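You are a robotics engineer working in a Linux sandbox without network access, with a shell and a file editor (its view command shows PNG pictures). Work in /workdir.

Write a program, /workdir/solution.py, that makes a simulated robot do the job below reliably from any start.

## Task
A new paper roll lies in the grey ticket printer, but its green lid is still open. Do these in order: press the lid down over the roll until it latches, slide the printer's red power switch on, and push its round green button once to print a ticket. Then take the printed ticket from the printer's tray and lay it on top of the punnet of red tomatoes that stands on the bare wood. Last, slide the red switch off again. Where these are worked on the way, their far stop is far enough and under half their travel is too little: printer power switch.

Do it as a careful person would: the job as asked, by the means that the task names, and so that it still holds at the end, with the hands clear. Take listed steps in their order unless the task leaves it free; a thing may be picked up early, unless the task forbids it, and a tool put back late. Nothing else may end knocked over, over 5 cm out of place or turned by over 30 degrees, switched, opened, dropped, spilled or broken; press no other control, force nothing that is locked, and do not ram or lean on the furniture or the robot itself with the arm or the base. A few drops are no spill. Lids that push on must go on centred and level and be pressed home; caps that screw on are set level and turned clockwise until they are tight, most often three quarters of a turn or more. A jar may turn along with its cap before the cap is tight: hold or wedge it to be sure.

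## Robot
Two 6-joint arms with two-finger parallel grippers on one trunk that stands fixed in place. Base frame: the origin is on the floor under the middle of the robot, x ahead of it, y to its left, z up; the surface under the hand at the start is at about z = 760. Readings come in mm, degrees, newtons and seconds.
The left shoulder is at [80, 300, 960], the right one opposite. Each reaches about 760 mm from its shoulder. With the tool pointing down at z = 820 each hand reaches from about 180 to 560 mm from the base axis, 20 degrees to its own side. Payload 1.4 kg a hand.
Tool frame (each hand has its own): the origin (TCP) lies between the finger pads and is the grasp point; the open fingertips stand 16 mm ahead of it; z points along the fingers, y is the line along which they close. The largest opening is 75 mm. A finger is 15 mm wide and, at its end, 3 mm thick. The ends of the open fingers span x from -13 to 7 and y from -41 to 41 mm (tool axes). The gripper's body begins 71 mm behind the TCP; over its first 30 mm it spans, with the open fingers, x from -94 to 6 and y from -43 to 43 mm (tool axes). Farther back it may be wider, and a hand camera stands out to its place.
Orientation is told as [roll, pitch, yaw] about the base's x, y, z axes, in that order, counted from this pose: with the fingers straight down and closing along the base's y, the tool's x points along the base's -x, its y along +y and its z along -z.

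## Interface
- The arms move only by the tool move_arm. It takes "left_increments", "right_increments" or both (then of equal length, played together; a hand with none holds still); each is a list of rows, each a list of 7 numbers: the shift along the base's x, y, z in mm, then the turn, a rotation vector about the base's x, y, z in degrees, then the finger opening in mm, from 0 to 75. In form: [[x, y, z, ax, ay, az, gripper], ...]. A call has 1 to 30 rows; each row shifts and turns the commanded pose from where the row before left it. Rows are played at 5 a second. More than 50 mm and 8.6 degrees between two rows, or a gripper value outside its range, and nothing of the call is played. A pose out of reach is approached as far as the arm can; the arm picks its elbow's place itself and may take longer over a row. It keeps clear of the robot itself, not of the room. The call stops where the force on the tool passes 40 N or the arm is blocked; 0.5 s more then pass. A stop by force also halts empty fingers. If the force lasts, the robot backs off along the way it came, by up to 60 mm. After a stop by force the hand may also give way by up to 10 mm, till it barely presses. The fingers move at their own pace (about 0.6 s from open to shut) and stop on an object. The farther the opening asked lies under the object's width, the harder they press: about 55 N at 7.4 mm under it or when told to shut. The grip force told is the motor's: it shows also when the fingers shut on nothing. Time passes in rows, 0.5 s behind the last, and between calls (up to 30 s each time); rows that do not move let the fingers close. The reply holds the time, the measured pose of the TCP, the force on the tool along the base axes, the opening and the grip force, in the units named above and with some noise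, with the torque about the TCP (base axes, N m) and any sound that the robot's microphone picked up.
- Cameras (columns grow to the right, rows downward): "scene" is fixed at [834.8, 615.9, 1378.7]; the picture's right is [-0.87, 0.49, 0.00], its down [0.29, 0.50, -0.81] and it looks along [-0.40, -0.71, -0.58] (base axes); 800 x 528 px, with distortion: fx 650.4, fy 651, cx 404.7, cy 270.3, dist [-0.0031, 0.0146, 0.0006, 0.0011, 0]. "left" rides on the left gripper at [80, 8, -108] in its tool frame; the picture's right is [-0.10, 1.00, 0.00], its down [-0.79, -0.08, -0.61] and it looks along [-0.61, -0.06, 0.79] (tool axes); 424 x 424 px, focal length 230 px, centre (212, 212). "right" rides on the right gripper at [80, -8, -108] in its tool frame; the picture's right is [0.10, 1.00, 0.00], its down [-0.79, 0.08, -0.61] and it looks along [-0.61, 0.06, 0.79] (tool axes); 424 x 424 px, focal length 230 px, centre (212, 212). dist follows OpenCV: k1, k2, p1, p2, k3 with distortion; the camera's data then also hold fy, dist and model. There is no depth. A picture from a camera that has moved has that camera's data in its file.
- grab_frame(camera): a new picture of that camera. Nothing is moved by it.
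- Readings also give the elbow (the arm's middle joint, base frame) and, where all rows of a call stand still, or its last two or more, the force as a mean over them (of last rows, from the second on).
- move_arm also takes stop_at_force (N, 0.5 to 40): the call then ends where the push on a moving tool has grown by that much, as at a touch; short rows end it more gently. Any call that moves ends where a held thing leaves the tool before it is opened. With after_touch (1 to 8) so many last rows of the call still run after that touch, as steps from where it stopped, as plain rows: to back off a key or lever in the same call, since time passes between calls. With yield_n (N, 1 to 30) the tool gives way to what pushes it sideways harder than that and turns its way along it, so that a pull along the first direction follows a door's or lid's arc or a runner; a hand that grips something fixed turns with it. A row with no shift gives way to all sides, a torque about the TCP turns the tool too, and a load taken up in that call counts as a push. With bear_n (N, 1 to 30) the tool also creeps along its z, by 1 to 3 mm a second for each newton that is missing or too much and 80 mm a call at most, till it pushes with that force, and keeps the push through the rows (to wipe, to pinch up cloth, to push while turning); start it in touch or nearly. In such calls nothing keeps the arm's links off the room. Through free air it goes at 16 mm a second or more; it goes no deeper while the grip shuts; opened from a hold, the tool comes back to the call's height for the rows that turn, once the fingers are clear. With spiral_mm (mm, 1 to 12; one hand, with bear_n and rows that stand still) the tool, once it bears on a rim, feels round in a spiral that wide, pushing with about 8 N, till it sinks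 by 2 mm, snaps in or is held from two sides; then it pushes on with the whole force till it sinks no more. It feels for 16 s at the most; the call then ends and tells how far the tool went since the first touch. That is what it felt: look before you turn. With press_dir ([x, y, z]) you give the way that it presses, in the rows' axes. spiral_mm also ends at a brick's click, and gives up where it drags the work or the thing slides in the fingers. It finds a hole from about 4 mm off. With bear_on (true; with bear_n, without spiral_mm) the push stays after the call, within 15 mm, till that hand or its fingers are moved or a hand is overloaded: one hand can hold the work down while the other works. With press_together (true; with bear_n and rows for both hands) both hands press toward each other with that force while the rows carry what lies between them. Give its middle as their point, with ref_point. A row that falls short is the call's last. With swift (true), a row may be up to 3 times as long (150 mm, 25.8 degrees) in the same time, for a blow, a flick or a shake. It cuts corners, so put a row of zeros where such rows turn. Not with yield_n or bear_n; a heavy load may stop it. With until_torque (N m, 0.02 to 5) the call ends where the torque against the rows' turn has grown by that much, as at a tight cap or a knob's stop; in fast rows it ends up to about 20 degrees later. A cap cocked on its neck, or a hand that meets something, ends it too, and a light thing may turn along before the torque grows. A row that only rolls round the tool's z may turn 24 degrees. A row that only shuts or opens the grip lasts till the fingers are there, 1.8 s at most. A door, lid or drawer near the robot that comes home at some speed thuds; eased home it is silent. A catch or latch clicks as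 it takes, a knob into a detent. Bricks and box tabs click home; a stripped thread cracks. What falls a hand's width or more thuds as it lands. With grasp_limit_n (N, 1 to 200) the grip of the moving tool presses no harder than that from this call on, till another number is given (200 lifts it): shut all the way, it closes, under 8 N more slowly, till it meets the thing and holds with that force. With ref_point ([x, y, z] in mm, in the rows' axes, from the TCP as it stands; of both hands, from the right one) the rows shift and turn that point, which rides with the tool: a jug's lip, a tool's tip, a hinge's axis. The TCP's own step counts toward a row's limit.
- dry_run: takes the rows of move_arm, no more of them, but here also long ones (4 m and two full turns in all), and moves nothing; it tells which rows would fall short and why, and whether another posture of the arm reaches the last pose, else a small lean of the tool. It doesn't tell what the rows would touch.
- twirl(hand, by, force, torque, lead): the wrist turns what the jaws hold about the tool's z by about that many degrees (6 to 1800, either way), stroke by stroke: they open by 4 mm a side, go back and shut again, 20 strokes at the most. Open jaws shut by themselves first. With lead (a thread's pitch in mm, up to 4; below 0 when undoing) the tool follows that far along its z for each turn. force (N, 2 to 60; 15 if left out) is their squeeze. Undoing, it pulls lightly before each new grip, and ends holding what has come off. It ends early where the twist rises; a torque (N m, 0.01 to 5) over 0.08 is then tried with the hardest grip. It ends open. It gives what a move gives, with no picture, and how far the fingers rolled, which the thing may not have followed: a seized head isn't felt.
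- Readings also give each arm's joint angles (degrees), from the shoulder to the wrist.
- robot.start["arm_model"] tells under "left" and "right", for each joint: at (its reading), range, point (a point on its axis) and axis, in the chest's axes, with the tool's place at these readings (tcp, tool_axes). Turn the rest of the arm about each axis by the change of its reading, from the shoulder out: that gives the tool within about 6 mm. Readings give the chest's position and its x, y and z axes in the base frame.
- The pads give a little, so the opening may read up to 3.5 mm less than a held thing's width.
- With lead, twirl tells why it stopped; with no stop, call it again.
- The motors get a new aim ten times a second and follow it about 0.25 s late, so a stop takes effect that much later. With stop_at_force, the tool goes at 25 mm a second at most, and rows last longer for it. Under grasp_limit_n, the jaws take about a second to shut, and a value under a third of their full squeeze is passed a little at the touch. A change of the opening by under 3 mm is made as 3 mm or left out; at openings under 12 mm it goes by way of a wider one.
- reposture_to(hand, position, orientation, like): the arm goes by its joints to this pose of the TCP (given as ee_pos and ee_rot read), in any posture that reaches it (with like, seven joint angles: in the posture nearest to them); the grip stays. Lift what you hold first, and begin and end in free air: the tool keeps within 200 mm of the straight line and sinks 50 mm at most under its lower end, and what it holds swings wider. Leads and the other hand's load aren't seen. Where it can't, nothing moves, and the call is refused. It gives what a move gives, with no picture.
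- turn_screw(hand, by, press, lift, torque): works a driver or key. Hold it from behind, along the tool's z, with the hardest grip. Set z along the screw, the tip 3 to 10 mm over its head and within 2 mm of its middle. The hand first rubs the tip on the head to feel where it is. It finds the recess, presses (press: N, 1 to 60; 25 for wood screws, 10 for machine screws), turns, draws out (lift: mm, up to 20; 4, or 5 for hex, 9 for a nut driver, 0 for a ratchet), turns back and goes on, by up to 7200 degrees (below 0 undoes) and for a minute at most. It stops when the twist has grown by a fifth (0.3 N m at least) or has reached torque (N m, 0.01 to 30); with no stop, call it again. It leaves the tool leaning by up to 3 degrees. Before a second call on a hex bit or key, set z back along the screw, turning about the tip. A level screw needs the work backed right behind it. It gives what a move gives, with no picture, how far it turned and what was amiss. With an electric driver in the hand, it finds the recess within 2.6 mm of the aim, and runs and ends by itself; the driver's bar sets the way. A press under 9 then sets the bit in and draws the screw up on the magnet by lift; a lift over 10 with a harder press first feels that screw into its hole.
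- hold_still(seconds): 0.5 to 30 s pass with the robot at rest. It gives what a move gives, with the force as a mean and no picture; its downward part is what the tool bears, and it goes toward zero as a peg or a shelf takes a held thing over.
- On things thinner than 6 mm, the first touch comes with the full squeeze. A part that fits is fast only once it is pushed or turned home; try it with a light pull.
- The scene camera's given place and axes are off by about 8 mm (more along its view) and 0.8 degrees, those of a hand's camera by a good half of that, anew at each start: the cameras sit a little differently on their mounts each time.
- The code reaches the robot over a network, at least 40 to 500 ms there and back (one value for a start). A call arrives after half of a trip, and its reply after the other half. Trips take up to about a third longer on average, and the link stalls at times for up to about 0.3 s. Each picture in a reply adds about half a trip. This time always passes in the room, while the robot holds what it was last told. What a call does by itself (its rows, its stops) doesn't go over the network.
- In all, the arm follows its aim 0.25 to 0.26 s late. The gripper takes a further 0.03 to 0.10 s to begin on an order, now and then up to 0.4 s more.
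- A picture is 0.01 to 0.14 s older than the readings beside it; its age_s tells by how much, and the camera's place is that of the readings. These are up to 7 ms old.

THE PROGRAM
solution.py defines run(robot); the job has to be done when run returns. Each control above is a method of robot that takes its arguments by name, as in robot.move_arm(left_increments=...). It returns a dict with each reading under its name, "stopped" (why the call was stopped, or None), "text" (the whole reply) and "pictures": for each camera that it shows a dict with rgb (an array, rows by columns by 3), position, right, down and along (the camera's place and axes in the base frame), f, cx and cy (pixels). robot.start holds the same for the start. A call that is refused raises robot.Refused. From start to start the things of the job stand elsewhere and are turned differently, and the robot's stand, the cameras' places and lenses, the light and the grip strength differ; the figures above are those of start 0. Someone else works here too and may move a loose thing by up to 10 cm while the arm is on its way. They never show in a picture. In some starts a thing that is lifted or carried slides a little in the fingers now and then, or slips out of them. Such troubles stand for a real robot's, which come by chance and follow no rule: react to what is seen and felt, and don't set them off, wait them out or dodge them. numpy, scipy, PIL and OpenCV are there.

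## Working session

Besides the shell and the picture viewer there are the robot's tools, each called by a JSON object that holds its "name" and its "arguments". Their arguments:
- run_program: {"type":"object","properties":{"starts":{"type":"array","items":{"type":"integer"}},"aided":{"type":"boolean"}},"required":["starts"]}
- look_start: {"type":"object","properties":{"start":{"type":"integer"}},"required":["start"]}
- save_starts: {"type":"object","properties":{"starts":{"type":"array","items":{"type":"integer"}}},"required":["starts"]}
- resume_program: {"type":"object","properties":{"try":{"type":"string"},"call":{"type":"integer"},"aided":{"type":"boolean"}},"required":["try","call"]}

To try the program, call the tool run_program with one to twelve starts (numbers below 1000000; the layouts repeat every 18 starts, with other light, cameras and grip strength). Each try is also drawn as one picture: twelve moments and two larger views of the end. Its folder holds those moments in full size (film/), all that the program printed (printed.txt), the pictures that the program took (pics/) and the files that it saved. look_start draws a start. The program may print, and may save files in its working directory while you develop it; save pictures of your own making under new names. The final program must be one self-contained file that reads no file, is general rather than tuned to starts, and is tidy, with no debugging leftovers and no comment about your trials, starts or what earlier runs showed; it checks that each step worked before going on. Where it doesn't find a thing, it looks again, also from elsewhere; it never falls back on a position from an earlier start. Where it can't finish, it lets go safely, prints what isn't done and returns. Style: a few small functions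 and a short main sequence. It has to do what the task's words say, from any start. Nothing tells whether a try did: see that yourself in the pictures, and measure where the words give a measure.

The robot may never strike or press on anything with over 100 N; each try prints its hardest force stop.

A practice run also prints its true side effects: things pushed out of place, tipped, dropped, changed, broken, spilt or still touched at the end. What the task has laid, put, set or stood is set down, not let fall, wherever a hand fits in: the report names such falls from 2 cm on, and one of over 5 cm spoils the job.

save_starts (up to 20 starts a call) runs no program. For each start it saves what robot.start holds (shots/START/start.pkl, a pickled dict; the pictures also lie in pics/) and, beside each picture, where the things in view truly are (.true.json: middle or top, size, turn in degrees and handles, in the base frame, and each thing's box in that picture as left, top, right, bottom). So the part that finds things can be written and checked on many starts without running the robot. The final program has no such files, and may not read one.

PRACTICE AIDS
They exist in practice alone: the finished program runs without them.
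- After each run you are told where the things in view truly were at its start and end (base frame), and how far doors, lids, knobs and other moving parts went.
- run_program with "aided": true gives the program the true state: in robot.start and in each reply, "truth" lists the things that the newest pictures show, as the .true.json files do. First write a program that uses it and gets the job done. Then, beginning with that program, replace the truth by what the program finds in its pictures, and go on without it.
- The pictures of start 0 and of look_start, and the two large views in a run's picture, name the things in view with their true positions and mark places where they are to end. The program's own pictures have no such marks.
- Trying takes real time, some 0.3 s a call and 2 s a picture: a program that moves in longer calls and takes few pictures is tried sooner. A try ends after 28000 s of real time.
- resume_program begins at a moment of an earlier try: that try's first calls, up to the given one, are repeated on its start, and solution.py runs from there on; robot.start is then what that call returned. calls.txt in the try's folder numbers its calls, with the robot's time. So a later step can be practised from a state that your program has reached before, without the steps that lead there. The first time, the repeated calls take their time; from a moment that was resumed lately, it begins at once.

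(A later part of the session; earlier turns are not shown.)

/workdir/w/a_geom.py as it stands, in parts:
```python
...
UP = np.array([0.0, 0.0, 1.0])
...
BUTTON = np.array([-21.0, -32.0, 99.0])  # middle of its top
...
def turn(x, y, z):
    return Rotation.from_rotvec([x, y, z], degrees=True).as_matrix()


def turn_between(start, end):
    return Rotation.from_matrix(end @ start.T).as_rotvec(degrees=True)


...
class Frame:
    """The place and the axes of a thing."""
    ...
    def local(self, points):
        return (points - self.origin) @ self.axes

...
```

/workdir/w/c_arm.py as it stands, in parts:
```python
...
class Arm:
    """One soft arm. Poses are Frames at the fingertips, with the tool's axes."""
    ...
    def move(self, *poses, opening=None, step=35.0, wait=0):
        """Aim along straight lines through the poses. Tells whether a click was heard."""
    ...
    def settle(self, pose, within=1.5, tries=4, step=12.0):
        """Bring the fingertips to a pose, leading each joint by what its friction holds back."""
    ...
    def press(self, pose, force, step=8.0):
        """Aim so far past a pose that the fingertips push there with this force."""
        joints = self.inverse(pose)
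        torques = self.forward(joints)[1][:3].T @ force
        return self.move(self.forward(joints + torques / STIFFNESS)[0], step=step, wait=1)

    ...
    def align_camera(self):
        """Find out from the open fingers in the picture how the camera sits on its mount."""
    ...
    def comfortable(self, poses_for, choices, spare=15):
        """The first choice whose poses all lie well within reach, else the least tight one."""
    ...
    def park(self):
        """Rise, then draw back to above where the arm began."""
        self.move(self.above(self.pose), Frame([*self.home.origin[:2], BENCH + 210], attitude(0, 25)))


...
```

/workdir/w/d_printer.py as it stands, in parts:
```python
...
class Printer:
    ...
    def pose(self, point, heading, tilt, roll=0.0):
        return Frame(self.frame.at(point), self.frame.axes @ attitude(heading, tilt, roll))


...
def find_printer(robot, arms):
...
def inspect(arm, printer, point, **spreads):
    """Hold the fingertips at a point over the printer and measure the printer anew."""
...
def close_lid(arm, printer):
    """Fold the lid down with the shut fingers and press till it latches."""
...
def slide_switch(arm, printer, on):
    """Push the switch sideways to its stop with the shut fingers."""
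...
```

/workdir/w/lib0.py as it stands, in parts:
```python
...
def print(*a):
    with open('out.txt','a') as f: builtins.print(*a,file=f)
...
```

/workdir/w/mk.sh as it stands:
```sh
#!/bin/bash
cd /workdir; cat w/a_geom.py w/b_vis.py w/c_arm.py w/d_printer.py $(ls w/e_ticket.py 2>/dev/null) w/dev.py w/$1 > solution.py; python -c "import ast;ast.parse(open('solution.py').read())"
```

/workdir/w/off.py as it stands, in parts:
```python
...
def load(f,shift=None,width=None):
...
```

```bash
cd /workdir; cat w/c_arm.py w/d_printer.py
```

```text
# ---------------------------------------------------------------- arms

class Arm:
    """One soft arm. Poses are Frames at the fingertips, with the tool's axes."""

    def __init__(self, robot, side):
        self.robot, self.side, self.name = robot, side, "left" if side > 0 else "right"
        model = robot.start["arm_model"][self.name]
        self.points = np.array(model["point"])[JOINTS] + robot.start["chest position"]
        self.axes = np.array([model["axis"][j] / np.linalg.norm(model["axis"][j]) for j in JOINTS])
        self.zero, self.limits = np.radians(model["at"])[JOINTS], np.radians(model["range"])[JOINTS]
        tool = Frame(np.add(model["tcp"], robot.start["chest position"]), np.array(model["tool_axes"]).T)
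        self.tool = Frame(tool.at(TIP), Rotation.from_matrix(tool.axes).as_matrix())
        self.read(robot.start)
        self.aim = self.home = self.pose
        self.opening = self.width
        self.camera_shift = None

    def read(self, reply):
        axes = Rotation.from_euler("xyz", reply[self.name + "_ee_rot"], degrees=True).as_matrix() @ DOWN
        self.pose = Frame(reply[self.name + "_ee_pos"] + axes @ TIP, axes)
        self.joints = np.radians(reply[self.name + "_joint angles"])[JOINTS]
        self.width = reply[self.name + "_gripper_width"]

    def forward(self, joints):
        """The pose at these joint angles, and its Jacobian in metres and radians."""
        link, axes, points = Frame(np.zeros(3), np.eye(3)), [], []
        for axis, point, angle in zip(self.axes, self.points, joints - self.zero):
            axes.append(link.axes @ axis)
            points.append(link.at(point))
            turned = link.axes @ Rotation.from_rotvec(axis * angle).as_matrix()
            link = Frame(points[-1] - turned @ point, turned)
        pose = Frame(link.at(self.tool.origin), link.axes @ self.tool.axes)
        return pose, np.hstack([np.cross(axes, pose.origin - points) / 1000, axes]).T

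    def inverse(self, pose):
        joints = self.joints.copy()
        for _ in range(40):
            now, jacobian = self.forward(joints)
            error = np.r_[(pose.origin - now.origin) / 1000, np.radians(turn_between(now.axes, pose.axes))]
            if np.abs(error).max() < 1e-5:
                break
            step = np.linalg.solve(jacobian.T @ jacobian + 1e-4 * np.eye(6), jacobian.T @ error)
            joints = np.clip(joints + step * min(1, 0.4 / np.abs(step).max()), *self.limits.T)
        return joints

    def margin(self, pose):
        """How many degrees the tightest joint has to spare at a pose; below 0 if out of reach."""
        joints = self.inverse(pose)
        reached = self.forward(joints)[0]
        spare = np.degrees(np.minimum(joints - self.limits[:, 0], self.limits[:, 1] - joints))
        spare[2] = min(spare[2], np.degrees(joints[2]) - 20)  # a nearly straight elbow
        miss = np.linalg.norm(reached.origin - pose.origin)
        return spare.min() - miss - np.linalg.norm(turn_between(reached.axes, pose.axes))

    def rows_through(self, poses, step, turn_step):
        rows, aim = [], self.aim
        for pose in poses:
            shift = pose.at(-TIP) - aim.at(-TIP)
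            twist = turn_between(aim.axes, pose.axes)
            count = int(max(np.linalg.norm(shift) / step, np.linalg.norm(twist) / turn_step)) + 1
            rows += [np.r_[shift / count, twist / count, self.opening].tolist()] * count
            aim = pose
        return rows

    def passes(self, poses):
        """Whether the arm gets through these poses without meeting the robot or a limit."""
        reply = self.robot.dry_run(**{self.name + "_increments": self.rows_through(poses, 1000, 180)})
        if 'short' in reply["text"]: note(self, 'dry', reply["text"][:250])
        return "would fall short" not in reply["text"]

    def move(self, *poses, opening=None, step=35.0, wait=0):
        """Aim along straight lines through the poses. Tells whether a click was heard."""
        self.opening = float(self.opening if opening is None else opening)
        poses = poses or [self.aim]
        rows = self.rows_through(poses, step, min(step / 2, 8)) + [[0] * 6 + [self.opening]] * wait
        click = False
        for first in range(0, len(rows), 30):
            reply = self.robot.move_arm(**{self.name + "_increments": rows[first:first + 30]})
            self.read(reply)
            click |= any("click" in line for line in reply["text"].splitlines() if line.startswith("heard"))
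            if reply["stopped"] or 'short' in reply['text'] or 'heard' in reply['text']: note(self, 'REPLY', reply['stopped'], [l for l in reply['text'].splitlines() if not l.startswith(('left_','right_','chest'))])
            if reply["stopped"] or "hand out of reach" in reply["text"]:
                self.aim = self.pose
                raise Failed(f"the {self.name} arm was stopped: {reply['stopped'] or 'out of reach'}")
        self.aim = poses[-1]
        return click

    def settle(self, pose, within=1.5, tries=4, step=12.0):
        """Bring the fingertips to a pose, leading each joint by what its friction holds back."""
        wanted = self.inverse(pose)
        for attempt in range(tries):
            now = self.inverse(self.pose)
            error = wanted - now
            lag = (self.inverse(self.aim) - now) * np.sign(error) if attempt else 0
            lead = np.clip(lag, STICTION, 3 * STICTION) * np.clip(error / np.radians(0.1), -1, 1)
            self.move(self.forward(wanted + lead)[0], step=step)
            if np.linalg.norm(self.pose.origin - pose.origin) < within:
                break

    def press(self, pose, force, step=8.0):
        """Aim so far past a pose that the fingertips push there with this force."""
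        joints = self.inverse(pose)
        torques = self.forward(joints)[1][:3].T @ force
        return self.move(self.forward(joints + torques / STIFFNESS)[0], step=step, wait=1)

    def look(self):
        """A picture from the hand's camera, with the fingers marked as hiding what lies behind."""
        picture = self.robot.grab_frame(camera=self.name)["pictures"][self.name]
        if self.camera_shift is None:
            return View(picture)
        view = View(picture, self.pose.axes @ self.camera_shift)
        for points in finger_shapes(self.width, 4) + [block((-90, 8), (-46, 46), (-150, -58))]:
            view.cover(view.hidden, self.pose.at(points - TIP))
        return view

    def align_camera(self):
        """Find out from the open fingers in the picture how the camera sits on its mount."""
        for lift, heading, tilt in ((0, 0, 0), (50, 30, -10), (50, -30, 0), (120, 0, 55)):
            self.move(Frame(self.home.origin + lift * UP, attitude(heading, tilt)), opening=75)
            fingers = finger_shapes(self.width)
            shift, found = fit(self.look(), lambda x: [("dark", self.pose.at(f - TIP + x)) for f in fingers],
                               [0, 0, 0], [7, 5, 7])
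            if found.min() > 0.45:
                self.camera_shift = -shift
                return
        raise Failed(f"the {self.name} camera does not show the fingers")

    def comfortable(self, poses_for, choices, spare=15):
        """The first choice whose poses all lie well within reach, else the least tight one."""
        tight = []
        for choice in choices:
            margin = min(self.margin(pose) for pose in poses_for(choice))
            if margin >= spare and self.passes(poses_for(choice)):
                return choice
            if 1 < margin < spare:
                tight.append((margin, choice))
        for _, choice in sorted(tight, reverse=True):
            if self.passes(poses_for(choice)):
                return choice
        raise Failed(f"out of the {self.name} arm's reach")

    def above(self, pose, height=CARRY):
        """A pose raised to a height over the bench, and drawn back as far as the reach demands."""
        high = np.array([*pose.origin[:2], max(pose.origin[2], BENCH + height)])
        for share in np.arange(0, 1, 0.05):
            raised = Frame(high + share * (self.home.origin - high) * [1, 1, 0], pose.axes)
            if self.margin(raised) > 6:
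                return raised
        return Frame(high, pose.axes)

    def park(self):
        """Rise, then draw back to above where the arm began."""
        self.move(self.above(self.pose), Frame([*self.home.origin[:2], BENCH + 210], attitude(0, 25)))


def overviews(robot, arms):
    """Pictures of the bench: from the scene camera, then from the raised hands."""
    yield View(robot.grab_frame(camera="scene")["pictures"]["scene"])
    for ahead, inward, tilt in ((0, 60, 20), (80, 160, 30)):
        for arm in arms:
            place = [arm.home.origin[0] + ahead, arm.home.origin[1] - arm.side * inward, BENCH + 300]
            arm.move(Frame(place, attitude(-15 * arm.side, tilt + 10)))
            yield arm.look()
            arm.park()
        yield View(robot.grab_frame(camera="scene")["pictures"]["scene"])


# ---------------------------------------------------------------- the printer

class Printer:
    """What is known of the printer: its frame, the lid's angle and how far the switch is slid."""

    def __init__(self, frame, lid, slid):
        self.frame, self.lid, self.slid = frame, lid, slid

    def refit(self, view, shift=8.0, lid=3.0, slid=1.0):
        """Fit the printer to a picture, within these spreads. Tells how well it was seen, 0 to 1."""
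        x, found = fit(view, lambda x: printer_shapes(self.frame.moved(x), *x[6:]),
                       [0] * 6 + [self.lid, self.slid], [shift] * 3 + [1.5, 1.5, 2.5, lid, slid])
        self.found = found
        return Printer(self.frame.moved(x), *x[6:]), np.mean([*found[:3], found[3:].mean()])

    def pose(self, point, heading, tilt, roll=0.0):
        return Frame(self.frame.at(point), self.frame.axes @ attitude(heading, tilt, roll))


def spot_printer(view):
    """The printer in a picture, from a red and a green spot that lie as switch and button do."""
    best, best_score = None, 0.45
    for red in spots(view, "red", 0.8, BENCH + SWITCH[2], (10, 30)):
        for green in spots(view, "green", 0.7, BENCH + BUTTON[2] - 3, (10, 32)):
            slid = SWITCH[1] - BUTTON[1] - np.linalg.norm((red - green)[:2])
            if -15 < slid < SWITCH_TRAVEL + 10:
                axes = turn(0, 0, bearing(red - green) - bearing(SWITCH - BUTTON))
                for lid in (60, 90, 10):
                    guess = Printer(Frame(green - axes @ (BUTTON - 3 * UP), axes), lid, max(slid, 0))
                    printer, score = guess.refit(view, shift=4, lid=12, slid=3)
                    if score > best_score:
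                        best, best_score = printer, score
    return best


def find_printer(robot, arms):
    for view in overviews(robot, arms):
        printer = spot_printer(view)
        if printer:
            printer.frame = on_bench(view, printer.frame, BUTTON)
            return printer
    raise Failed("the printer was not found")


def inspect(arm, printer, point, **spreads):
    """Hold the fingertips at a point over the printer and measure the printer anew."""
    for back in (0, 25, 60):
        spot = np.add(point, [-back, 0, back])
        tilt = arm.comfortable(lambda t: [printer.pose(spot, -12 * arm.side, t)], (38, 44, 50, 56))
        arm.move(printer.pose(spot, -12 * arm.side, tilt))
        view = arm.look()
        seen, score = printer.refit(view, **spreads)
        if score < 0.5 and back:
            seen, score = (spot_printer(view) or seen).refit(view, **spreads)
        note(arm, 'inspect', seen.frame.origin, turn_between(np.eye(3), seen.frame.axes), seen.lid, seen.slid, score, printer.found)
        if score >= 0.5:
            printer.frame, printer.lid, printer.slid = seen.frame, seen.lid, seen.slid
            return view
    raise Failed("the printer was lost from view")


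def close_lid(arm, printer):
    """Fold the lid down with the shut fingers and press till it latches."""
    def on_lid(angle, heading, extra, off=8.0):
        point = HINGE + turn(0, angle, 0) @ [-80, 10 * arm.side, off]
        return printer.pose(point, heading * arm.side, 36 + extra + angle / 6)

    inspect(arm, printer, [-30, 0, 210], shift=12, lid=10, slid=3)
    for forces in ((6, 9, 12), (9, 13, 17), (12, 16, 20)):
        if printer.lid < 5:
            return
        angles = np.linspace(printer.lid, 11, 7)
        heading, extra = arm.comfortable(
            lambda c: [on_lid(angles[0], *c, off=35), on_lid(angles[0], *c), on_lid(0, *c)],
            [(h, e) for e in range(0, 30, 4) for h in (-22, -32)])
        over = on_lid(angles[0], heading, extra, off=30)
        over.origin[2] = max(over.origin[2], printer.frame.at(HINGE + turn(0, printer.lid, 0) @ [-97, 0, 0])[2] + 25)
        arm.move(Frame([*arm.pose.origin[:2], max(over.origin[2], arm.pose.origin[2])], over.axes), over)
        arm.move(*[on_lid(angle, heading, extra) for angle in angles], step=10)
        for force in forces:
            if arm.press(on_lid(2, heading, extra, off=6), -force * UP):
                break
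        note(arm, 'lid', heading, extra, force, printer.frame.local(arm.pose.origin))
        arm.move(on_lid(0, heading, extra, off=50), step=20)
        printer.lid = 4
        inspect(arm, printer, [-30, 0, 175], lid=8)
    if printer.lid >= 5:
        raise Failed("the lid did not latch")


def slide_switch(arm, printer, on):
    """Push the switch sideways to its stop with the shut fingers."""
    goal, way = (SWITCH_TRAVEL, -1) if on else (0, 1)

    def beside(slid, gap, lift, choice):
        return printer.pose(SWITCH + [2, -slid - way * gap, lift], choice[0] * arm.side, choice[1])

    for force in (3.2, 4.2, 5.2, None):
        inspect(arm, printer, [-35, 25, 150], slid=12)
        if abs(printer.slid - goal) < (2.5 if force else 5):
            return
        if force is None:
            raise Failed("the power switch did not slide")
        choice = arm.comfortable(lambda c: [beside(s, 18, z, c) for s in (0, SWITCH_TRAVEL) for z in (0, 25)],
                                 [(h, t) for t in (36, 42, 48, 54) for h in (0, -12)])
        arm.settle(beside(printer.slid, 19, 20, choice), within=3, step=25)
        arm.settle(beside(printer.slid, 19, -1, choice), within=2)
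        note(arm, 'beside', choice, printer.frame.local(arm.pose.origin))
        arm.move(beside(goal, 11, -3, choice), step=6)
        click = arm.press(beside(goal, 11, -3, choice), printer.frame.axes @ [0, way * force, -0.5])
        note(arm, 'slid', click, printer.frame.local(arm.pose.origin))
        arm.move(beside(goal, 22, 0, choice), beside(goal, 22, 40, choice), step=12)
        printer.slid = (printer.slid + 3 * goal) / 4


def push_button(arm, printer):
    """One push on the print button: the force only rises till the click."""
    def over(lift, choice):
        return printer.pose(BUTTON + [3, 0, 3 + lift], choice[0] * arm.side, choice[1])

    inspect(arm, printer, [-35, -15, 150])
    choice = arm.comfortable(lambda c: [over(0, c), over(25, c)],
                             [(h, t) for t in (30, 36, 42, 48, 54) for h in (-15, -30)])
    arm.settle(over(20, choice), within=3, step=25)
    arm.settle(over(6, choice))
    for force in (5.5, 8, 11):
        if arm.press(over(-1, choice), -force * UP):
            break
    note(arm, 'button', choice, force, printer.frame.local(arm.pose.origin))
    arm.move(over(45, choice), step=20)
```

```bash
cd /workdir; cat w/e_ticket.py w/dev.py w/main2.py
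```

```text
# ---------------------------------------------------------------- the punnet and the ticket

def refit_punnet(view, guess, shift):
    """The punnet near a guess, how well its tomatoes agree with the picture, and how well its label."""
    punnet, found = locate(view, punnet_shapes, guess, shift, shift / 3, shift)
    return punnet, overlap(view, punnet_shapes(punnet), "pink", 0.35), found[0]


def spot_punnet(view):
    """The punnet in a picture: six red balls under a white label, with bare wood around them."""
    red, green = plan_of(view, "pink", BENCH + 35), plan_of(view, "green", BENCH + 35)
    inside = np.vstack([middle + 14 * BALL[::6] for middle in TOMATOES])
    best, best_score = None, 0.85
    for guess in matches([(red, inside), (-red - green / 3, disc(1, [0]) * [105, 80, 0])], 3):
        if np.sum(sample(view.maps["grey"], view.project(guess.at(disc(125, [0])))) < -0.2) < 10:
            continue
        for yaw in (0, 180):
            rough = refit_punnet(view, guess.moved([0, 0, 0, 0, 0, yaw]), 8)[0]
            punnet, tomatoes, label = refit_punnet(view, rough, 4)
            if tomatoes + label / 3 > best_score:
                best, best_score = punnet, tomatoes + label / 3
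                spot_punnet.score = (tomatoes, label)
    return best


def find_punnet(robot, arms):
    for view in overviews(robot, arms):
        punnet = spot_punnet(view)
        if punnet:
            return on_bench(view, punnet, PUNNET_TOP / 2)
    raise Failed("the punnet was not found")


def scoop(arm, frame, x, z, pitch, opening=JAWS):
    """Jaws one above the other, sloping down by `pitch`, the lower tip at (x, z) of a level frame."""
    middle = [x, 0, z] + turn(0, pitch, 0) @ [0, 0, opening / 2]
    return Frame(frame.at(middle), frame.axes @ attitude(0, 90 - pitch, 90 * arm.side))


def pinch(arm, ticket, pitch, back=0.0, lift=0.0):
    """The jaws on a ticket that is tipped up by `pitch` on its far edge."""
    x, _, z = [TICKET[0] / 2, 0, 0] + turn(0, pitch, 0) @ [GRIP_DEPTH - TICKET[0], 0, 0]
    return scoop(arm, ticket, x - back, z + lift, pitch, 0)


def follow_ticket(arm, ticket, shift):
    """Measure a lying ticket anew with the hand's camera."""
    seen, found = locate(arm.look(), ticket_shapes, ticket, shift, 1.5, 2.5)
    note(arm, 'ticket', ticket.local(seen.origin), turn_between(ticket.axes, seen.axes), found, seen.local(arm.pose.origin))
    if found[0] < 0.6:
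        raise Failed("the ticket was lost from view")
    return seen


def take_ticket(arm, ticket):
    """Get one finger under the ticket's overhanging edge, tip the ticket up and pinch it."""
    def way_in(pitch):
        edge, below = -TICKET[0] / 2, -6 - 12 * np.tan(np.radians(pitch))
        return [scoop(arm, ticket, edge + x, z, pitch) for x, z in ((-35, 35), (-11, below), (9, below), (9, 5))]

    pitch = arm.comfortable(lambda p: [arm.above(way_in(p)[0]), *way_in(p)], (30, 35, 40, 45))
    note(arm, 'pitch', pitch)
    arm.move(arm.above(way_in(pitch)[0]), way_in(pitch)[0], opening=JAWS)
    ticket = follow_ticket(arm, ticket, 12)
    arm.settle(way_in(pitch)[1], within=2.5, step=20)
    ticket = follow_ticket(arm, ticket, 5)
    for _ in range(3):
        arm.settle(way_in(pitch)[2])
        ticket = follow_ticket(arm, ticket, 3)
        if np.linalg.norm(way_in(pitch)[2].origin - arm.pose.origin) < 2.5:
            break
    arm.settle(way_in(pitch)[3], within=2.5, tries=2)
    arm.settle(pinch(arm, ticket, pitch), within=2, tries=3)
    for opening in (26, 18, 12, 0):
        arm.move(opening=opening)
    arm.move(pinch(arm, ticket, pitch, 20, 35), step=12)
    arm.move(arm.above(arm.aim), step=25)


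def gripper_gap(pose, printer):
    """How far the hand, with its camera, stays from the printer."""
    body = block((-94, 8), (-46, 46), (-130, -68))
    points = np.vstack([*finger_shapes(JAWS, 4), body, (body + body[::-1] * 2) / 3, [80, 0, -108] + 25 * BALL])
    local = printer.frame.local(pose.at(points - TIP))
    return np.linalg.norm(local - np.clip(local, [-131, -80, 0], [130, 66, 108]), axis=1).min()


def way_down(arm, place, pitch):
    """The poses that bring a held ticket down till its far edge stands on a place."""
    return [pinch(arm, place, pitch, back, lift) for back, lift in ((40, 70), (10, 25), (0, 0))]


def on_punnet(punnet, heading):
    return punnet.moved([*PUNNET_TOP, 0, 0, heading - bearing(punnet.axes[:, 0])])


def choose_laying(arm, punnet, printer):
    """A heading and a pitch for laying the ticket that the arm reaches, clear of the printer."""
    def poses(choice):
        place = on_punnet(punnet, choice[0])
        down = way_down(arm, place, choice[1])
        return [arm.above(down[0]), *down, scoop(arm, place, -50, 14, choice[1])]

    choices = [(heading * arm.side, pitch) for pitch in (40, 48, 32)
               for heading in (-10, 5, -25, 20, 35, -40, 50, 65, 80)]
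    return arm.comfortable(poses, [c for c in choices if min(gripper_gap(p, printer) for p in poses(c)) > 18])


def descend_on_punnet(arm, punnet, heading, pitch):
    """Go down step by step, measuring the punnet at each. Tells its frame and whether it stayed put."""
    hover = way_down(arm, on_punnet(punnet, heading), pitch)[0]
    arm.move(arm.above(arm.aim), arm.above(hover), hover, step=25)
    seen = spot_punnet(arm.look())
    note(arm, 'punnet', heading, pitch, seen and seen.origin, spot_punnet.score)
    if not seen or np.linalg.norm(seen.origin - punnet.origin) > 45:
        return seen, False
    for stage in (1, 2):
        arm.settle(way_down(arm, on_punnet(seen, heading), pitch)[stage], within=2.5, tries=stage + 1)
        seen, agreement, _ = refit_punnet(arm.look(), seen, 3)
        note(arm, 'punnet', seen.origin, agreement)
        if agreement < 0.6:
            return seen, False
    return seen, True


def let_down(arm, place, pitch):
    """Open the jaws so that the ticket's near edge sinks with the lower finger, and draw that out."""
    for opening in (12, 20, 28, JAWS):
        arm.move(opening=opening)
    arm.settle(scoop(arm, place, -24, 8, pitch), within=2.5, tries=2, step=6)
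    arm.move(Frame(arm.aim.origin + place.axes @ [-26, 0, 7], arm.aim.axes), step=6)
    arm.move(way_down(arm, place, pitch)[0], step=20)


def lay_ticket(robot, arms, arm, punnet, printer):
    for _ in range(5):
        heading, pitch = choose_laying(arm, punnet, printer)
        punnet, arrived = descend_on_punnet(arm, punnet, heading, pitch)
        if arrived:
            break
        if not punnet:
            arm.park()
            punnet = find_punnet(robot, arms)
    else:
        raise Failed("the punnet did not stay in place")
    place = on_punnet(punnet, heading)
    let_down(arm, place, pitch)
    view = arm.look()
    seen, found = locate(view, ticket_shapes, place, [10, 10, 4], 2, 10)
    note(arm, 'laid', punnet.local(seen.origin), turn_between(place.axes, seen.axes), found)


import pickle
def note(arm, *a):
    def f(x):
        if isinstance(x,np.ndarray): return str(np.round(x,1).tolist())
        if isinstance(x,(float,np.floating)): return f'{x:.2f}'
        return str(x)
    with open('out.txt','a') as o: print(arm.name[0] if arm else '-',*map(f,a),file=o)
def dump(robot,arms,printer):
    st=dict(start=pickle.loads(__import__('base64').b64decode(STATE))['start'] if 'STATE' in globals() else {k:v for k,v in robot.start.items() if k!='pictures'},p=(printer.frame.origin,printer.frame.axes),arms=[(a.aim.origin,a.aim.axes,a.opening,a.camera_shift) for a in arms])
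    pickle.dump(st,open('state.pkl','wb'))
def run(robot):
    arms=[Arm(robot,1),Arm(robot,-1)]
    for a in arms: a.align_camera();note(a,'cam',a.camera_shift)
    printer=find_printer(robot,arms);note(None,'scene',printer.frame.origin,bearing(printer.frame.axes[:,0]),printer.lid,printer.slid)
    arm=arms[0] if printer.frame.origin[1]>0 else arms[1]
    try:
        for a in arms: a.park()
        arm.move(opening=0)
        close_lid(arm,printer)
        slide_switch(arm,printer,True)
        push_button(arm,printer)
        v=inspect(arm,printer,[-115,0,140]);note(arm,'tray',locate(v,ticket_shapes,printer.frame.moved([*TRAY,0,0,0]),4,1.5,3)[1])
        arm.park()
        punnet=find_punnet(robot,arms);note(None,'scene punnet',punnet.origin)
        taker=arms[0] if punnet.origin[1]>printer.frame.origin[1] else arms[1]
        take_ticket(taker,printer.frame.moved([*TRAY,0,0,0]))
        lay_ticket(robot,arms,taker,punnet,printer)
        taker.park()
        arm.move(opening=0)
        slide_switch(arm,printer,False)
        arm.park()
    except Failed as e:
        print('FAILED',e)
        robot.grab_frame(camera='scene')
        for a in arms: a.look()
    dump(robot,arms,printer)
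```

```bash
cd /workdir; ls runs; for s in 26 31; do echo == $s; cat runs/015_start$s/out.txt | cut -c1-220; done
```

```text
002_start12
003_start12
004_start12
005_start12
006_start12
006_start2
006_start3
007_start12
008_start0
008_start1
008_start12
009_start12
010_start12
011_start12
012_start12
013_start10
013_start11
013_start3
013_start6
014_start10
014_start11
014_start3
014_start4
014_start5
014_start7
015_start20
015_start26
015_start27
015_start31
015_start32
015_start33
015_start34
015_start35
== 26
l cam [-1.3, -2.0, 8.8]
r cam [2.8, 0.2, -2.5]
- scene [545.5, 73.4, 760.0] 0.08 61.30 -0.49
l inspect [545.8, 75.8, 758.4] [1.3, 0.4, -1.7] 54.82 1.00 0.71 [1.0, 1.0, 0.7, 0.6, 0.0, 0.0, 0.0]
l REPLY None ['time_s: 17.5', "left joints allow a turn about the tool's z of: [120.0, -120.0]", 'heard: click']
l lid -22 0 6 [32.3, 11.1, 102.6]
l inspect [547.1, 74.1, 758.1] [1.5, 0.0, -2.0] 0.33 0.72 0.74 [1.0, 1.0, 0.8, 0.7, 0.0, 0.0, 0.0]
l inspect [547.9, 74.4, 757.0] [1.2, -0.0, -1.6] 0.04 0.41 0.79 [1.0, 1.0, 0.7, 0.8, 0.0, 0.0, 1.0]
l beside (0, 36) [-21.3, 62.2, 97.1]
l REPLY None ['time_s: 30.8', "left joints allow a turn about the tool's z of: [140.0, -100.0]", 'heard: click']
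l slid True [-23.7, 24.8, 97.6]
l inspect [546.3, 71.7, 756.8] [1.2, 0.1, -2.0] 0.22 24.15 0.79 [1.0, 1.0, 0.7, 0.8, 0.0, 0.0, 1.0]
l inspect [547.9, 73.1, 757.3] [1.5, 0.1, -1.8] 0.11 24.35 0.76 [1.0, 1.0, 0.7, 0.9, 0.0, 0.0, 0.6]
l REPLY None ['time_s: 40.1', "left joints allow a turn about the tool's z of: [130.0, -110.0]", 'heard: click']
l button (-15, 30) 5.50 [-21.1, -32.1, 100.8]
l inspect [548.2, 71.2, 757.5] [1.6, 0.0, -1.6] -0.99 24.62 0.80 [1.0, 1.0, 0.6, 0.7, 0.2, 0.7, 0.7]
l tray [1.0]
- scene punnet [540.0, -184.0, 760.0]
r pitch 30
r ticket [-5.8, 0.6, 1.2] [0.9, 2.0, 1.7] [1.0] [-52.2, 2.8, 56.0]
r ticket [0.5, -0.5, 0.2] [0.1, -0.3, 0.2] [1.0] [-32.5, 0.9, 1.2]
r ticket [1.0, 1.2, 0.9] [0.2, -0.1, 0.1] [1.0] [-13.8, 2.5, 3.5]
r ticket [1.4, -2.0, -0.3] [0.0, -0.0, -0.2] [1.0] [-13.3, 2.5, 3.7]
r ticket [0.3, 0.3, 0.1] [0.0, -0.0, -0.1] [1.0] [-13.1, -0.4, 2.3]
r punnet 10 40 [541.9, -183.4, 760.6] (np.float64(0.8429003021148036), np.float64(0.9148936170212766))
r punnet [543.2, -184.3, 758.9] 0.85
r punnet [541.6, -184.0, 757.1] 0.81
r laid [9.6, -8.4, 81.0] [2.4, -0.5, -0.7] [0.8]
l inspect [547.2, 73.0, 756.3] [1.3, -0.1, -1.8] 0.14 24.34 0.78 [1.0, 1.0, 0.7, 0.8, 0.0, 0.0, 1.0]
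l beside (0, 36) [-20.5, -0.3, 97.4]
l REPLY None ['time_s: 103.9', "left joints allow a turn about the tool's z of: [140.0, -100.0]", 'heard: click']
l slid True [-19.1, 33.7, 96.2]
l inspect [547.7, 74.9, 756.7] [1.5, 0.2, -1.5] 0.16 0.32 0.79 [1.0, 1.0, 0.7, 0.8, 0.0, 0.0, 1.0]
== 31
l cam [2.0, -0.0, 8.2]
r cam [-5.8, -0.2, 9.9]
- scene [556.3, -18.9, 760.0] 0.54 61.55 0.46
r inspect [547.4, -18.3, 764.0] [1.8, -0.6, -3.1] 59.37 0.67 0.67 [1.0, 1.0, 0.6, 0.5, 0.0, 0.0, 0.0]
r REPLY None ['time_s: 23.6', "right joints allow a turn about the tool's z of: [110.0, -130.0]", 'heard: click']
r lid -22 0 6 [31.5, -14.1, 101.8]
r inspect [547.5, -21.4, 764.8] [1.7, -0.8, -3.8] 0.28 0.61 0.72 [1.0, 1.0, 0.7, 0.7, 0.0, 0.0, 0.0]
r inspect [545.8, -20.1, 762.9] [2.3, -0.8, -3.2] 0.26 0.55 0.73 [1.0, 1.0, 0.7, 0.8, 0.0, 0.0, 0.0]
r beside (0, 36) [-22.5, 61.2, 96.8]
r slid False [-19.4, 25.7, 94.0]
r REPLY None ['time_s: 38.8', "right joints allow a turn about the tool's z of: [80.0, -160.0]", 'heard: click']
r inspect [547.6, -22.6, 763.3] [2.4, -0.8, -3.5] 0.24 24.27 0.76 [1.0, 1.0, 0.8, 0.8, 0.0, 0.2, 0.0]
r inspect [549.0, -22.7, 765.1] [2.4, -1.0, -3.1] -0.08 24.20 0.79 [1.0, 1.0, 0.8, 0.5, 0.0, 1.0, 0.0]
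r REPLY None ['time_s: 47.5', "right joints allow a turn about the tool's z of: [100.0, -130.0]", 'heard: click']
r button (-15, 30) 5.50 [-22.3, -34.6, 97.0]
r REPLY None ['time_s: 49.1', "right joints allow a turn about the tool's z of: [100.0, -130.0]", 'heard: click']
r inspect [547.7, -24.4, 765.1] [2.9, -0.9, -2.5] -0.89 23.90 0.75 [0.8, 0.9, 0.8, 0.6, 0.1, 0.8, 0.4]
r tray [1.0]
- scene punnet [504.2, -207.6, 760.0]
r pitch 30
r ticket [-7.2, -4.8, -0.0] [0.9, 0.9, 1.0] [1.0] [-48.9, 7.7, 53.5]
r ticket [0.6, -3.8, -0.9] [0.2, -0.6, -0.1] [1.0] [-34.9, 2.4, 2.7]
r ticket [1.3, 1.4, -0.2] [0.3, -0.0, 0.2] [1.0] [-15.4, -1.9, 2.0]
r ticket [0.2, 0.6, -0.2] [0.1, 0.2, -0.0] [1.0] [-12.4, 2.5, 4.5]
r ticket [0.2, 0.1, 0.2] [0.1, -0.2, -0.0] [1.0] [-13.4, 0.6, 2.9]
r punnet 10 40 [492.1, -217.5, 763.1] (np.float64(0.8655623684451359), np.float64(0.9607843137254902))
r punnet [491.4, -217.0, 763.2] 0.88
r punnet [490.9, -219.2, 763.2] 0.85
r laid [-10.0, -4.2, 66.3] [-1.5, 2.0, -1.0] [0.8]
r inspect [546.5, -20.5, 763.1] [2.2, -0.8, -3.1] 0.24 24.27 0.71 [1.0, 1.0, 0.6, 0.8, 0.0, 0.0, 0.0]
r beside (0, 36) [-21.3, -0.0, 98.3]
r REPLY None ['time_s: 124.1', "right joints allow a turn about the tool's z of: [80.0, -160.0]", 'heard: click']
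r slid True [-22.0, 33.0, 101.2]
r inspect [547.4, -21.6, 763.2] [2.3, -0.9, -3.3] 0.03 0.45 0.75 [1.0, 1.0, 0.8, 0.8, 0.0, 0.2, 0.0]
```

```bash
cd /workdir; ls runs/015_start26 runs/015_start26/pics runs/015_start26/film; cat runs/015_start26/printed.txt; cat w/off.py w/sheet.py w/ends.py; tail -20 runs/015_start26/calls.txt | cut -c1-200
```

```text
runs/015_start26:
calls.txt
film
film.png
out.txt
pics
printed.txt
solution.py
state.pkl

runs/015_start26/film:
00_0s.png
01_8s.png
02_21s.png
03_26s.png
04_36s.png
05_46s.png
06_57s.png
07_69s.png
08_81s.png
09_87s.png
10_101s.png
11_110s.png

runs/015_start26/pics:
000_left.json
000_left.png
000_right.json
000_right.png
000_scene.json
000_scene.png
002_left.json
002_left.png
004_right.json
004_right.png
005_scene.json
005_scene.png
012_left.json
012_left.png
022_left.json
022_left.png
025_left.json
025_left.png
039_left.json
039_left.png
042_left.json
042_left.png
052_left.json
052_left.png
054_scene.json
054_scene.png
058_right.json
058_right.png
061_right.json
061_right.png
067_right.json
067_right.png
069_right.json
069_right.png
071_right.json
071_right.png
087_right.json
087_right.png
089_right.json
089_right.png
093_right.json
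093_right.png
102_right.json
102_right.png
108_left.json
108_left.png
119_left.json
119_left.png
import sys,json,pickle,cv2,numpy as np,glob
src=''.join(open('/workdir/w/'+f).read() for f in ['a_geom.py','b_vis.py','c_arm.py','d_printer.py']+[x.split('/')[-1] for x in glob.glob('/workdir/w/e_*.py')])
exec(src)
def note(*a): pass
# camera nominal in tool frame
def load(f,shift=None,width=None):
    d=json.load(open(f[:-4]+'.json'));d['rgb']=cv2.imread(f)[:,:,::-1].copy()
    if 'scene' in f: v=View(d);v.rgb=d['rgb'];return v
    s=1 if 'left' in f else -1
    ct=np.array([[-.1*s,1,0],[-.79,-.08*s,-.61],[-.61,-.06*s,.79]]).T
    u,_,vt=np.linalg.svd(ct);ct=u@vt
    cb=np.array([d['right'],d['down'],d['along']]).T
    ax=cb@ct.T;tcp=np.array(d['position'])-ax@[80,8*s,-108]
    pose=Frame(tcp+ax@TIP,ax)
    v=View(d,0 if shift is None else ax@shift);v.rgb=d['rgb'];v.pose=pose
    if width is not None:
        for p in finger_shapes(width,4)+[block((-90,8),(-46,46),(-150,-58))]: v.cover(v.hidden,pose.at(p-TIP))
    return v
def draw(v,shapes,k=2,im=None,col=(0,255,255)):
    if im is None: im=cv2.resize(v.rgb[:,:,::-1],None,fx=k,fy=k,interpolation=cv2.INTER_CUBIC)
    for c,p in shapes:
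        px=((v.project(p)+.5)*k-.5)
        cv2.polylines(im,[(cv2.convexHull(px.astype(np.float32))*16).astype(np.int32)],True,col,1,cv2.LINE_AA,4)
    return im
np.set_printoptions(precision=1,suppress=True,linewidth=170)
def truth(i,name):
    for f in glob.glob(f'/workdir/shots/{i}/pics/*.true.json'):
        for o in json.load(open(f))['things']:
            if o['name']==name: return o
import sys,cv2,numpy as np
# sheet.py out cols size files...
out,cols,size=sys.argv[1],int(sys.argv[2]),int(sys.argv[3]);ims=[]
for f in sys.argv[4:]:
    im=cv2.imread(f);s=size/im.shape[1];im=cv2.resize(im,None,fx=s,fy=s,interpolation=cv2.INTER_CUBIC if s>1 else cv2.INTER_AREA)
    cv2.putText(im,f.split('/')[1][:14]+' '+f.split('/')[-1][:-4],(4,16),0,.5,(0,255,255),1);ims.append(im)
H=max(i.shape[0] for i in ims);ims=[cv2.copyMakeBorder(i,0,H-i.shape[0],0,size-i.shape[1],0) for i in ims]
while len(ims)%cols: ims.append(0*ims[0])
cv2.imwrite(out,np.vstack([np.hstack(ims[i:i+cols]) for i in range(0,len(ims),cols)]))
import sys,glob,cv2,numpy as np
ims=[]
for d in sys.argv[1:]:
    im=cv2.imread(d+'/film.png')[600:,:640];im=cv2.resize(im,(424,265),interpolation=cv2.INTER_AREA)
    cv2.putText(im,d[5:],(14,16),0,.5,(0,255,255),1);ims.append(im)
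while len(ims)%3: ims.append(0*ims[0])
cv2.imwrite('w/z.png',np.vstack([np.hstack(ims[i:i+3]) for i in range(0,len(ims),3)]))
84 86.7 s move_arm
85 87.8 s move_arm
86 89.4 s move_arm
87 90.8 s move_arm
88 91.0 s grab_frame
89 94.5 s move_arm
90 95.4 s move_arm
91 95.5 s dry_run
92 97.8 s move_arm
93 97.9 s grab_frame
94 98.3 s dry_run
95 99.4 s move_arm
96 100.6 s move_arm
97 102.4 s move_arm
98 103.9 s move_arm
99 105.9 s move_arm
100 106.1 s dry_run
101 107.1 s move_arm
102 107.2 s grab_frame
103 109.7 s move_arm
```

```bash
cd /workdir; python w/sheet.py w/z.png 3 520 runs/015_start26/pics/{087,089,093,102}_right.png runs/015_start26/film/11_110s.png runs/015_start31/film/11*.png
```

```text
(no output)
```

View /workdir/w/z.png

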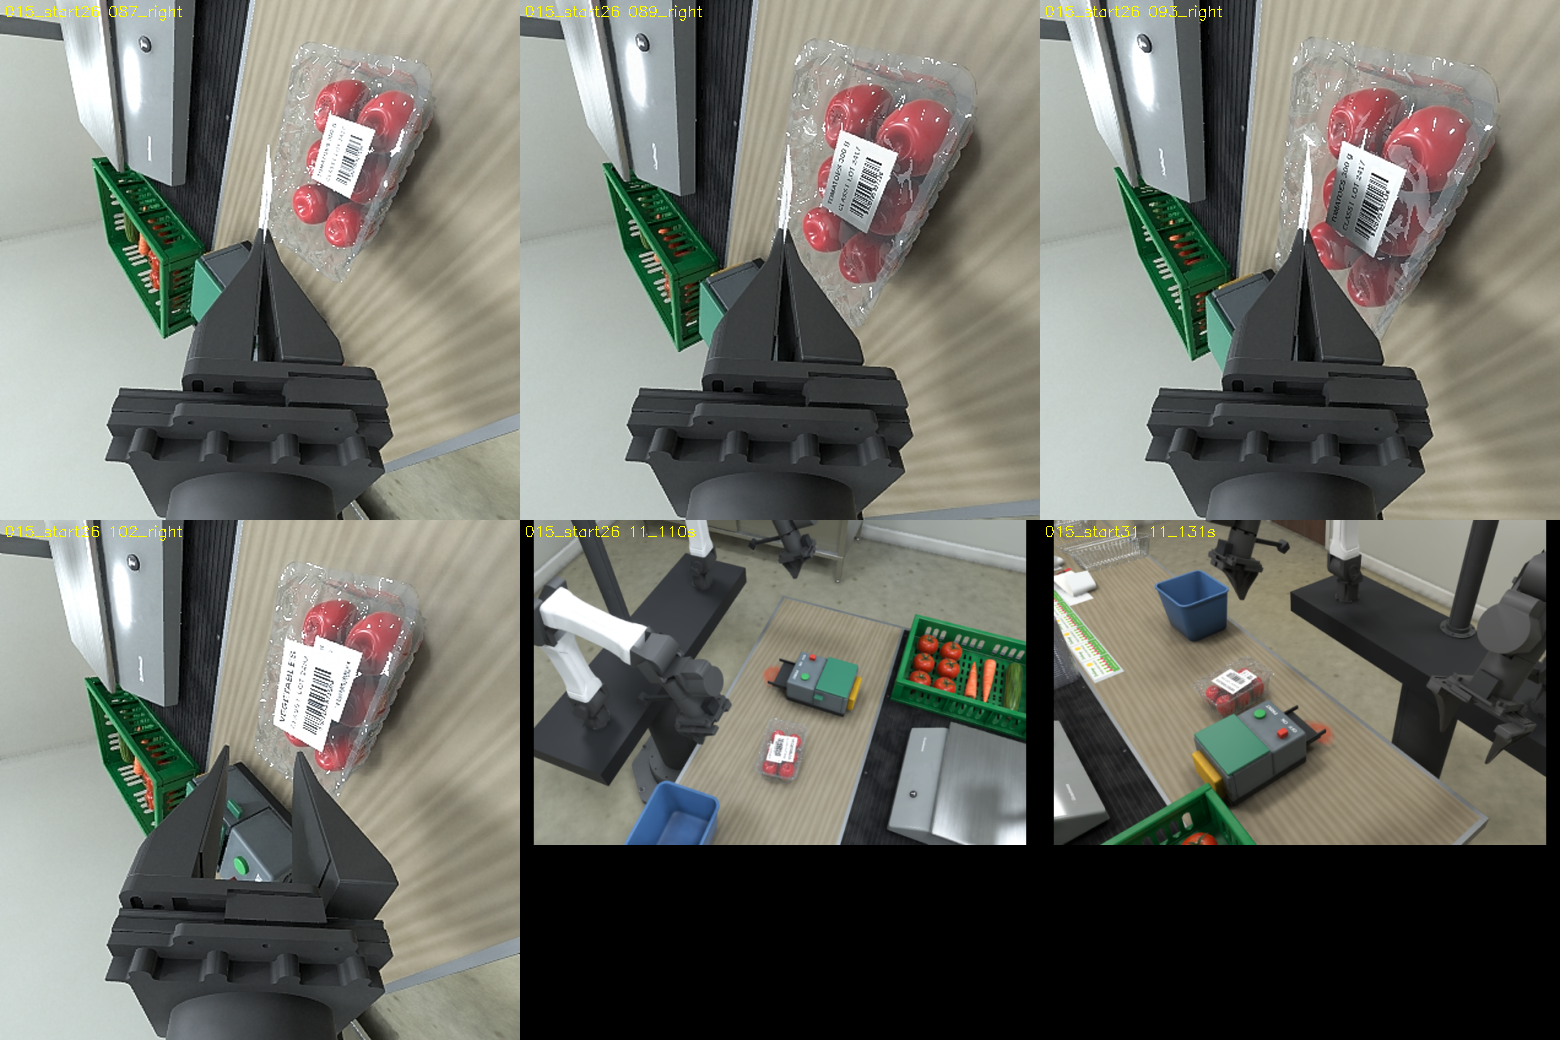

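```bash
cd /workdir; sed -n 28,56p runs/015_start31/calls.txt; ls runs/015_start31/pics | tr '\n' ' '; grep -h -A0 -E "button|heard" runs/014_start7/out.txt | cut -c1-200; python - <<'P'
import json,glob
f=glob.glob('shots/0/pics/*scene.true.json')[0]
for o in json.load(open(f))['things']:
    if 'print' in o['name'] or 'punnet' in o['name']: print(o)
P
```

```text
28 38.8 s move_arm
29 39.0 s dry_run
30 40.2 s move_arm
31 40.5 s grab_frame
32 41.1 s dry_run
33 42.2 s move_arm
34 42.5 s grab_frame
35 43.1 s dry_run
36 44.3 s move_arm
37 45.5 s move_arm
38 47.5 s move_arm
39 49.1 s move_arm
40 49.4 s dry_run
41 50.8 s move_arm
42 51.0 s grab_frame
43 54.2 s move_arm
44 54.5 s grab_frame
45 56.9 s dry_run
46 60.6 s move_arm
47 60.9 s grab_frame
48 62.6 s move_arm
49 63.5 s move_arm
50 63.8 s grab_frame
51 65.5 s move_arm
52 66.5 s move_arm
53 67.5 s move_arm
54 68.4 s move_arm
55 68.7 s grab_frame
56 69.9 s move_arm
000_left.json 000_left.png 000_right.json 000_right.png 000_scene.json 000_scene.png 002_left.json 002_left.png 004_right.json 004_right.png 005_scene.json 005_scene.png 012_right.json 012_right.png 023_right.json 023_right.png 026_right.json 026_right.png 037_right.json 037_right.png 040_right.json 040_right.png 050_right.json 050_right.png 052_scene.json 052_scene.png 056_right.json 056_right.png 059_right.json 059_right.png 065_right.json 065_right.png 071_right.json 071_right.png 074_right.json 074_right.png 089_right.json 089_right.png 093_right.json 093_right.png 095_right.json 095_right.png 105_right.json 105_right.png 111_right.json 111_right.png 122_right.json 122_right.png l button (-15, 30) 11 [-21.9, -29.8, 98.6]
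{'name': 'printer lid', 'centre': [686.0, 20.0, 899.0], 'handles': [[663.0, 20.0, 936.0]], 'moves': 'turns', 'axis': [0.0, 1.0, 0.0], 'pivot': [710.0, 20.0, 857.0], 'now': 59.6, 'shut_open': [0.0, 105.0], 'box': [230, 245, 299, 369]}
{'name': 'printer power switch', 'centre': [573.0, 63.0, 859.0], 'moves': 'slides', 'axis': [0.0, -1.0, 0.0], 'now': 0.0, 'shut_open': [0.0, 24.0], 'box': [357, 314, 374, 331]}
{'name': 'print button', 'centre': [575.0, -12.0, 856.0], 'moves': 'slides', 'axis': [0.0, 0.0, -1.0], 'now': -0.0, 'shut_open': [0.0, 3.0], 'box': [330, 285, 349, 300]}
{'name': 'tomato punnet', 'centre': [475.0, -251.0, 793.0], 'size': [166.0, 108.0, 66.0], 'yaw': -148.0, 'tilt': 0, 'foot_top_z': [760.0, 826.0], 'box': [283, 185, 388, 269]}
{'name': 'printer lid release lever', 'centre': [631.0, -53.0, 834.0], 'moves': 'slides', 'axis': [0.0, 0.0, -1.0], 'now': -0.0, 'shut_open': [0.0, 6.0]}
{'name': 'ticket printer', 'centre': [596.0, 20.0, 806.0], 'size': [130.0, 263.0, 92.0], 'yaw': -90.0, 'tilt': 0, 'foot_top_z': [760.0, 852.0], 'box': [225, 274, 442, 426]}
```

```bash
cd /workdir; cat > w/x4.py <<'P'
def run(robot):
    arms=[Arm(robot,1),Arm(robot,-1)]
    for a in arms: a.align_camera()
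    printer=find_printer(robot,arms)
    arm=arms[0] if printer.frame.origin[1]>0 else arms[1]
    for a in arms: a.park()
    arm.move(opening=0)
    close_lid(arm,printer)
    slide_switch(arm,printer,True)
    def tell(tag):
        r=robot.grab_frame(camera=arm.name)
        t=r['truth']
        t=t['things'] if isinstance(t,dict) else t
        print(tag,np.round(printer.frame.local(arm.pose.origin),1),[(o['name'],o.get('now')) for o in t if 'button' in o['name'] or 'ticket' in o['name'] and 'printer' not in o['name']],[l for l in r['text'].splitlines() if 'heard' in l])
    def over(lift, choice):
        return printer.pose(BUTTON + [3, 0, 3 + lift], choice[0] * arm.side, choice[1])
    inspect(arm, printer, [-35, -15, 150])
    choice = arm.comfortable(lambda c: [over(0, c), over(25, c)],
                             [(h, t) for t in (30, 36, 42, 48, 54) for h in (-15, -30)])
    arm.settle(over(20, choice), within=3, step=25)
    arm.settle(over(6, choice))
    c=arm.press(over(-1, choice), -5.5 * UP)
    tell(f'press {c}')
    for i in range(3):
        c=arm.move(wait=2);tell(f'wait {c}')
    a0=arm.aim;a1=over(45,choice)
    for s in np.arange(.08,.7,.08):
        tw=turn_between(a0.axes,a1.axes)
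        c=arm.move(Frame(a0.origin+s*(a1.origin-a0.origin),turn(*(tw*s))@a0.axes));tell(f'up {c}')
P
w/mk.sh x4.py
```

```text
(no output)
```

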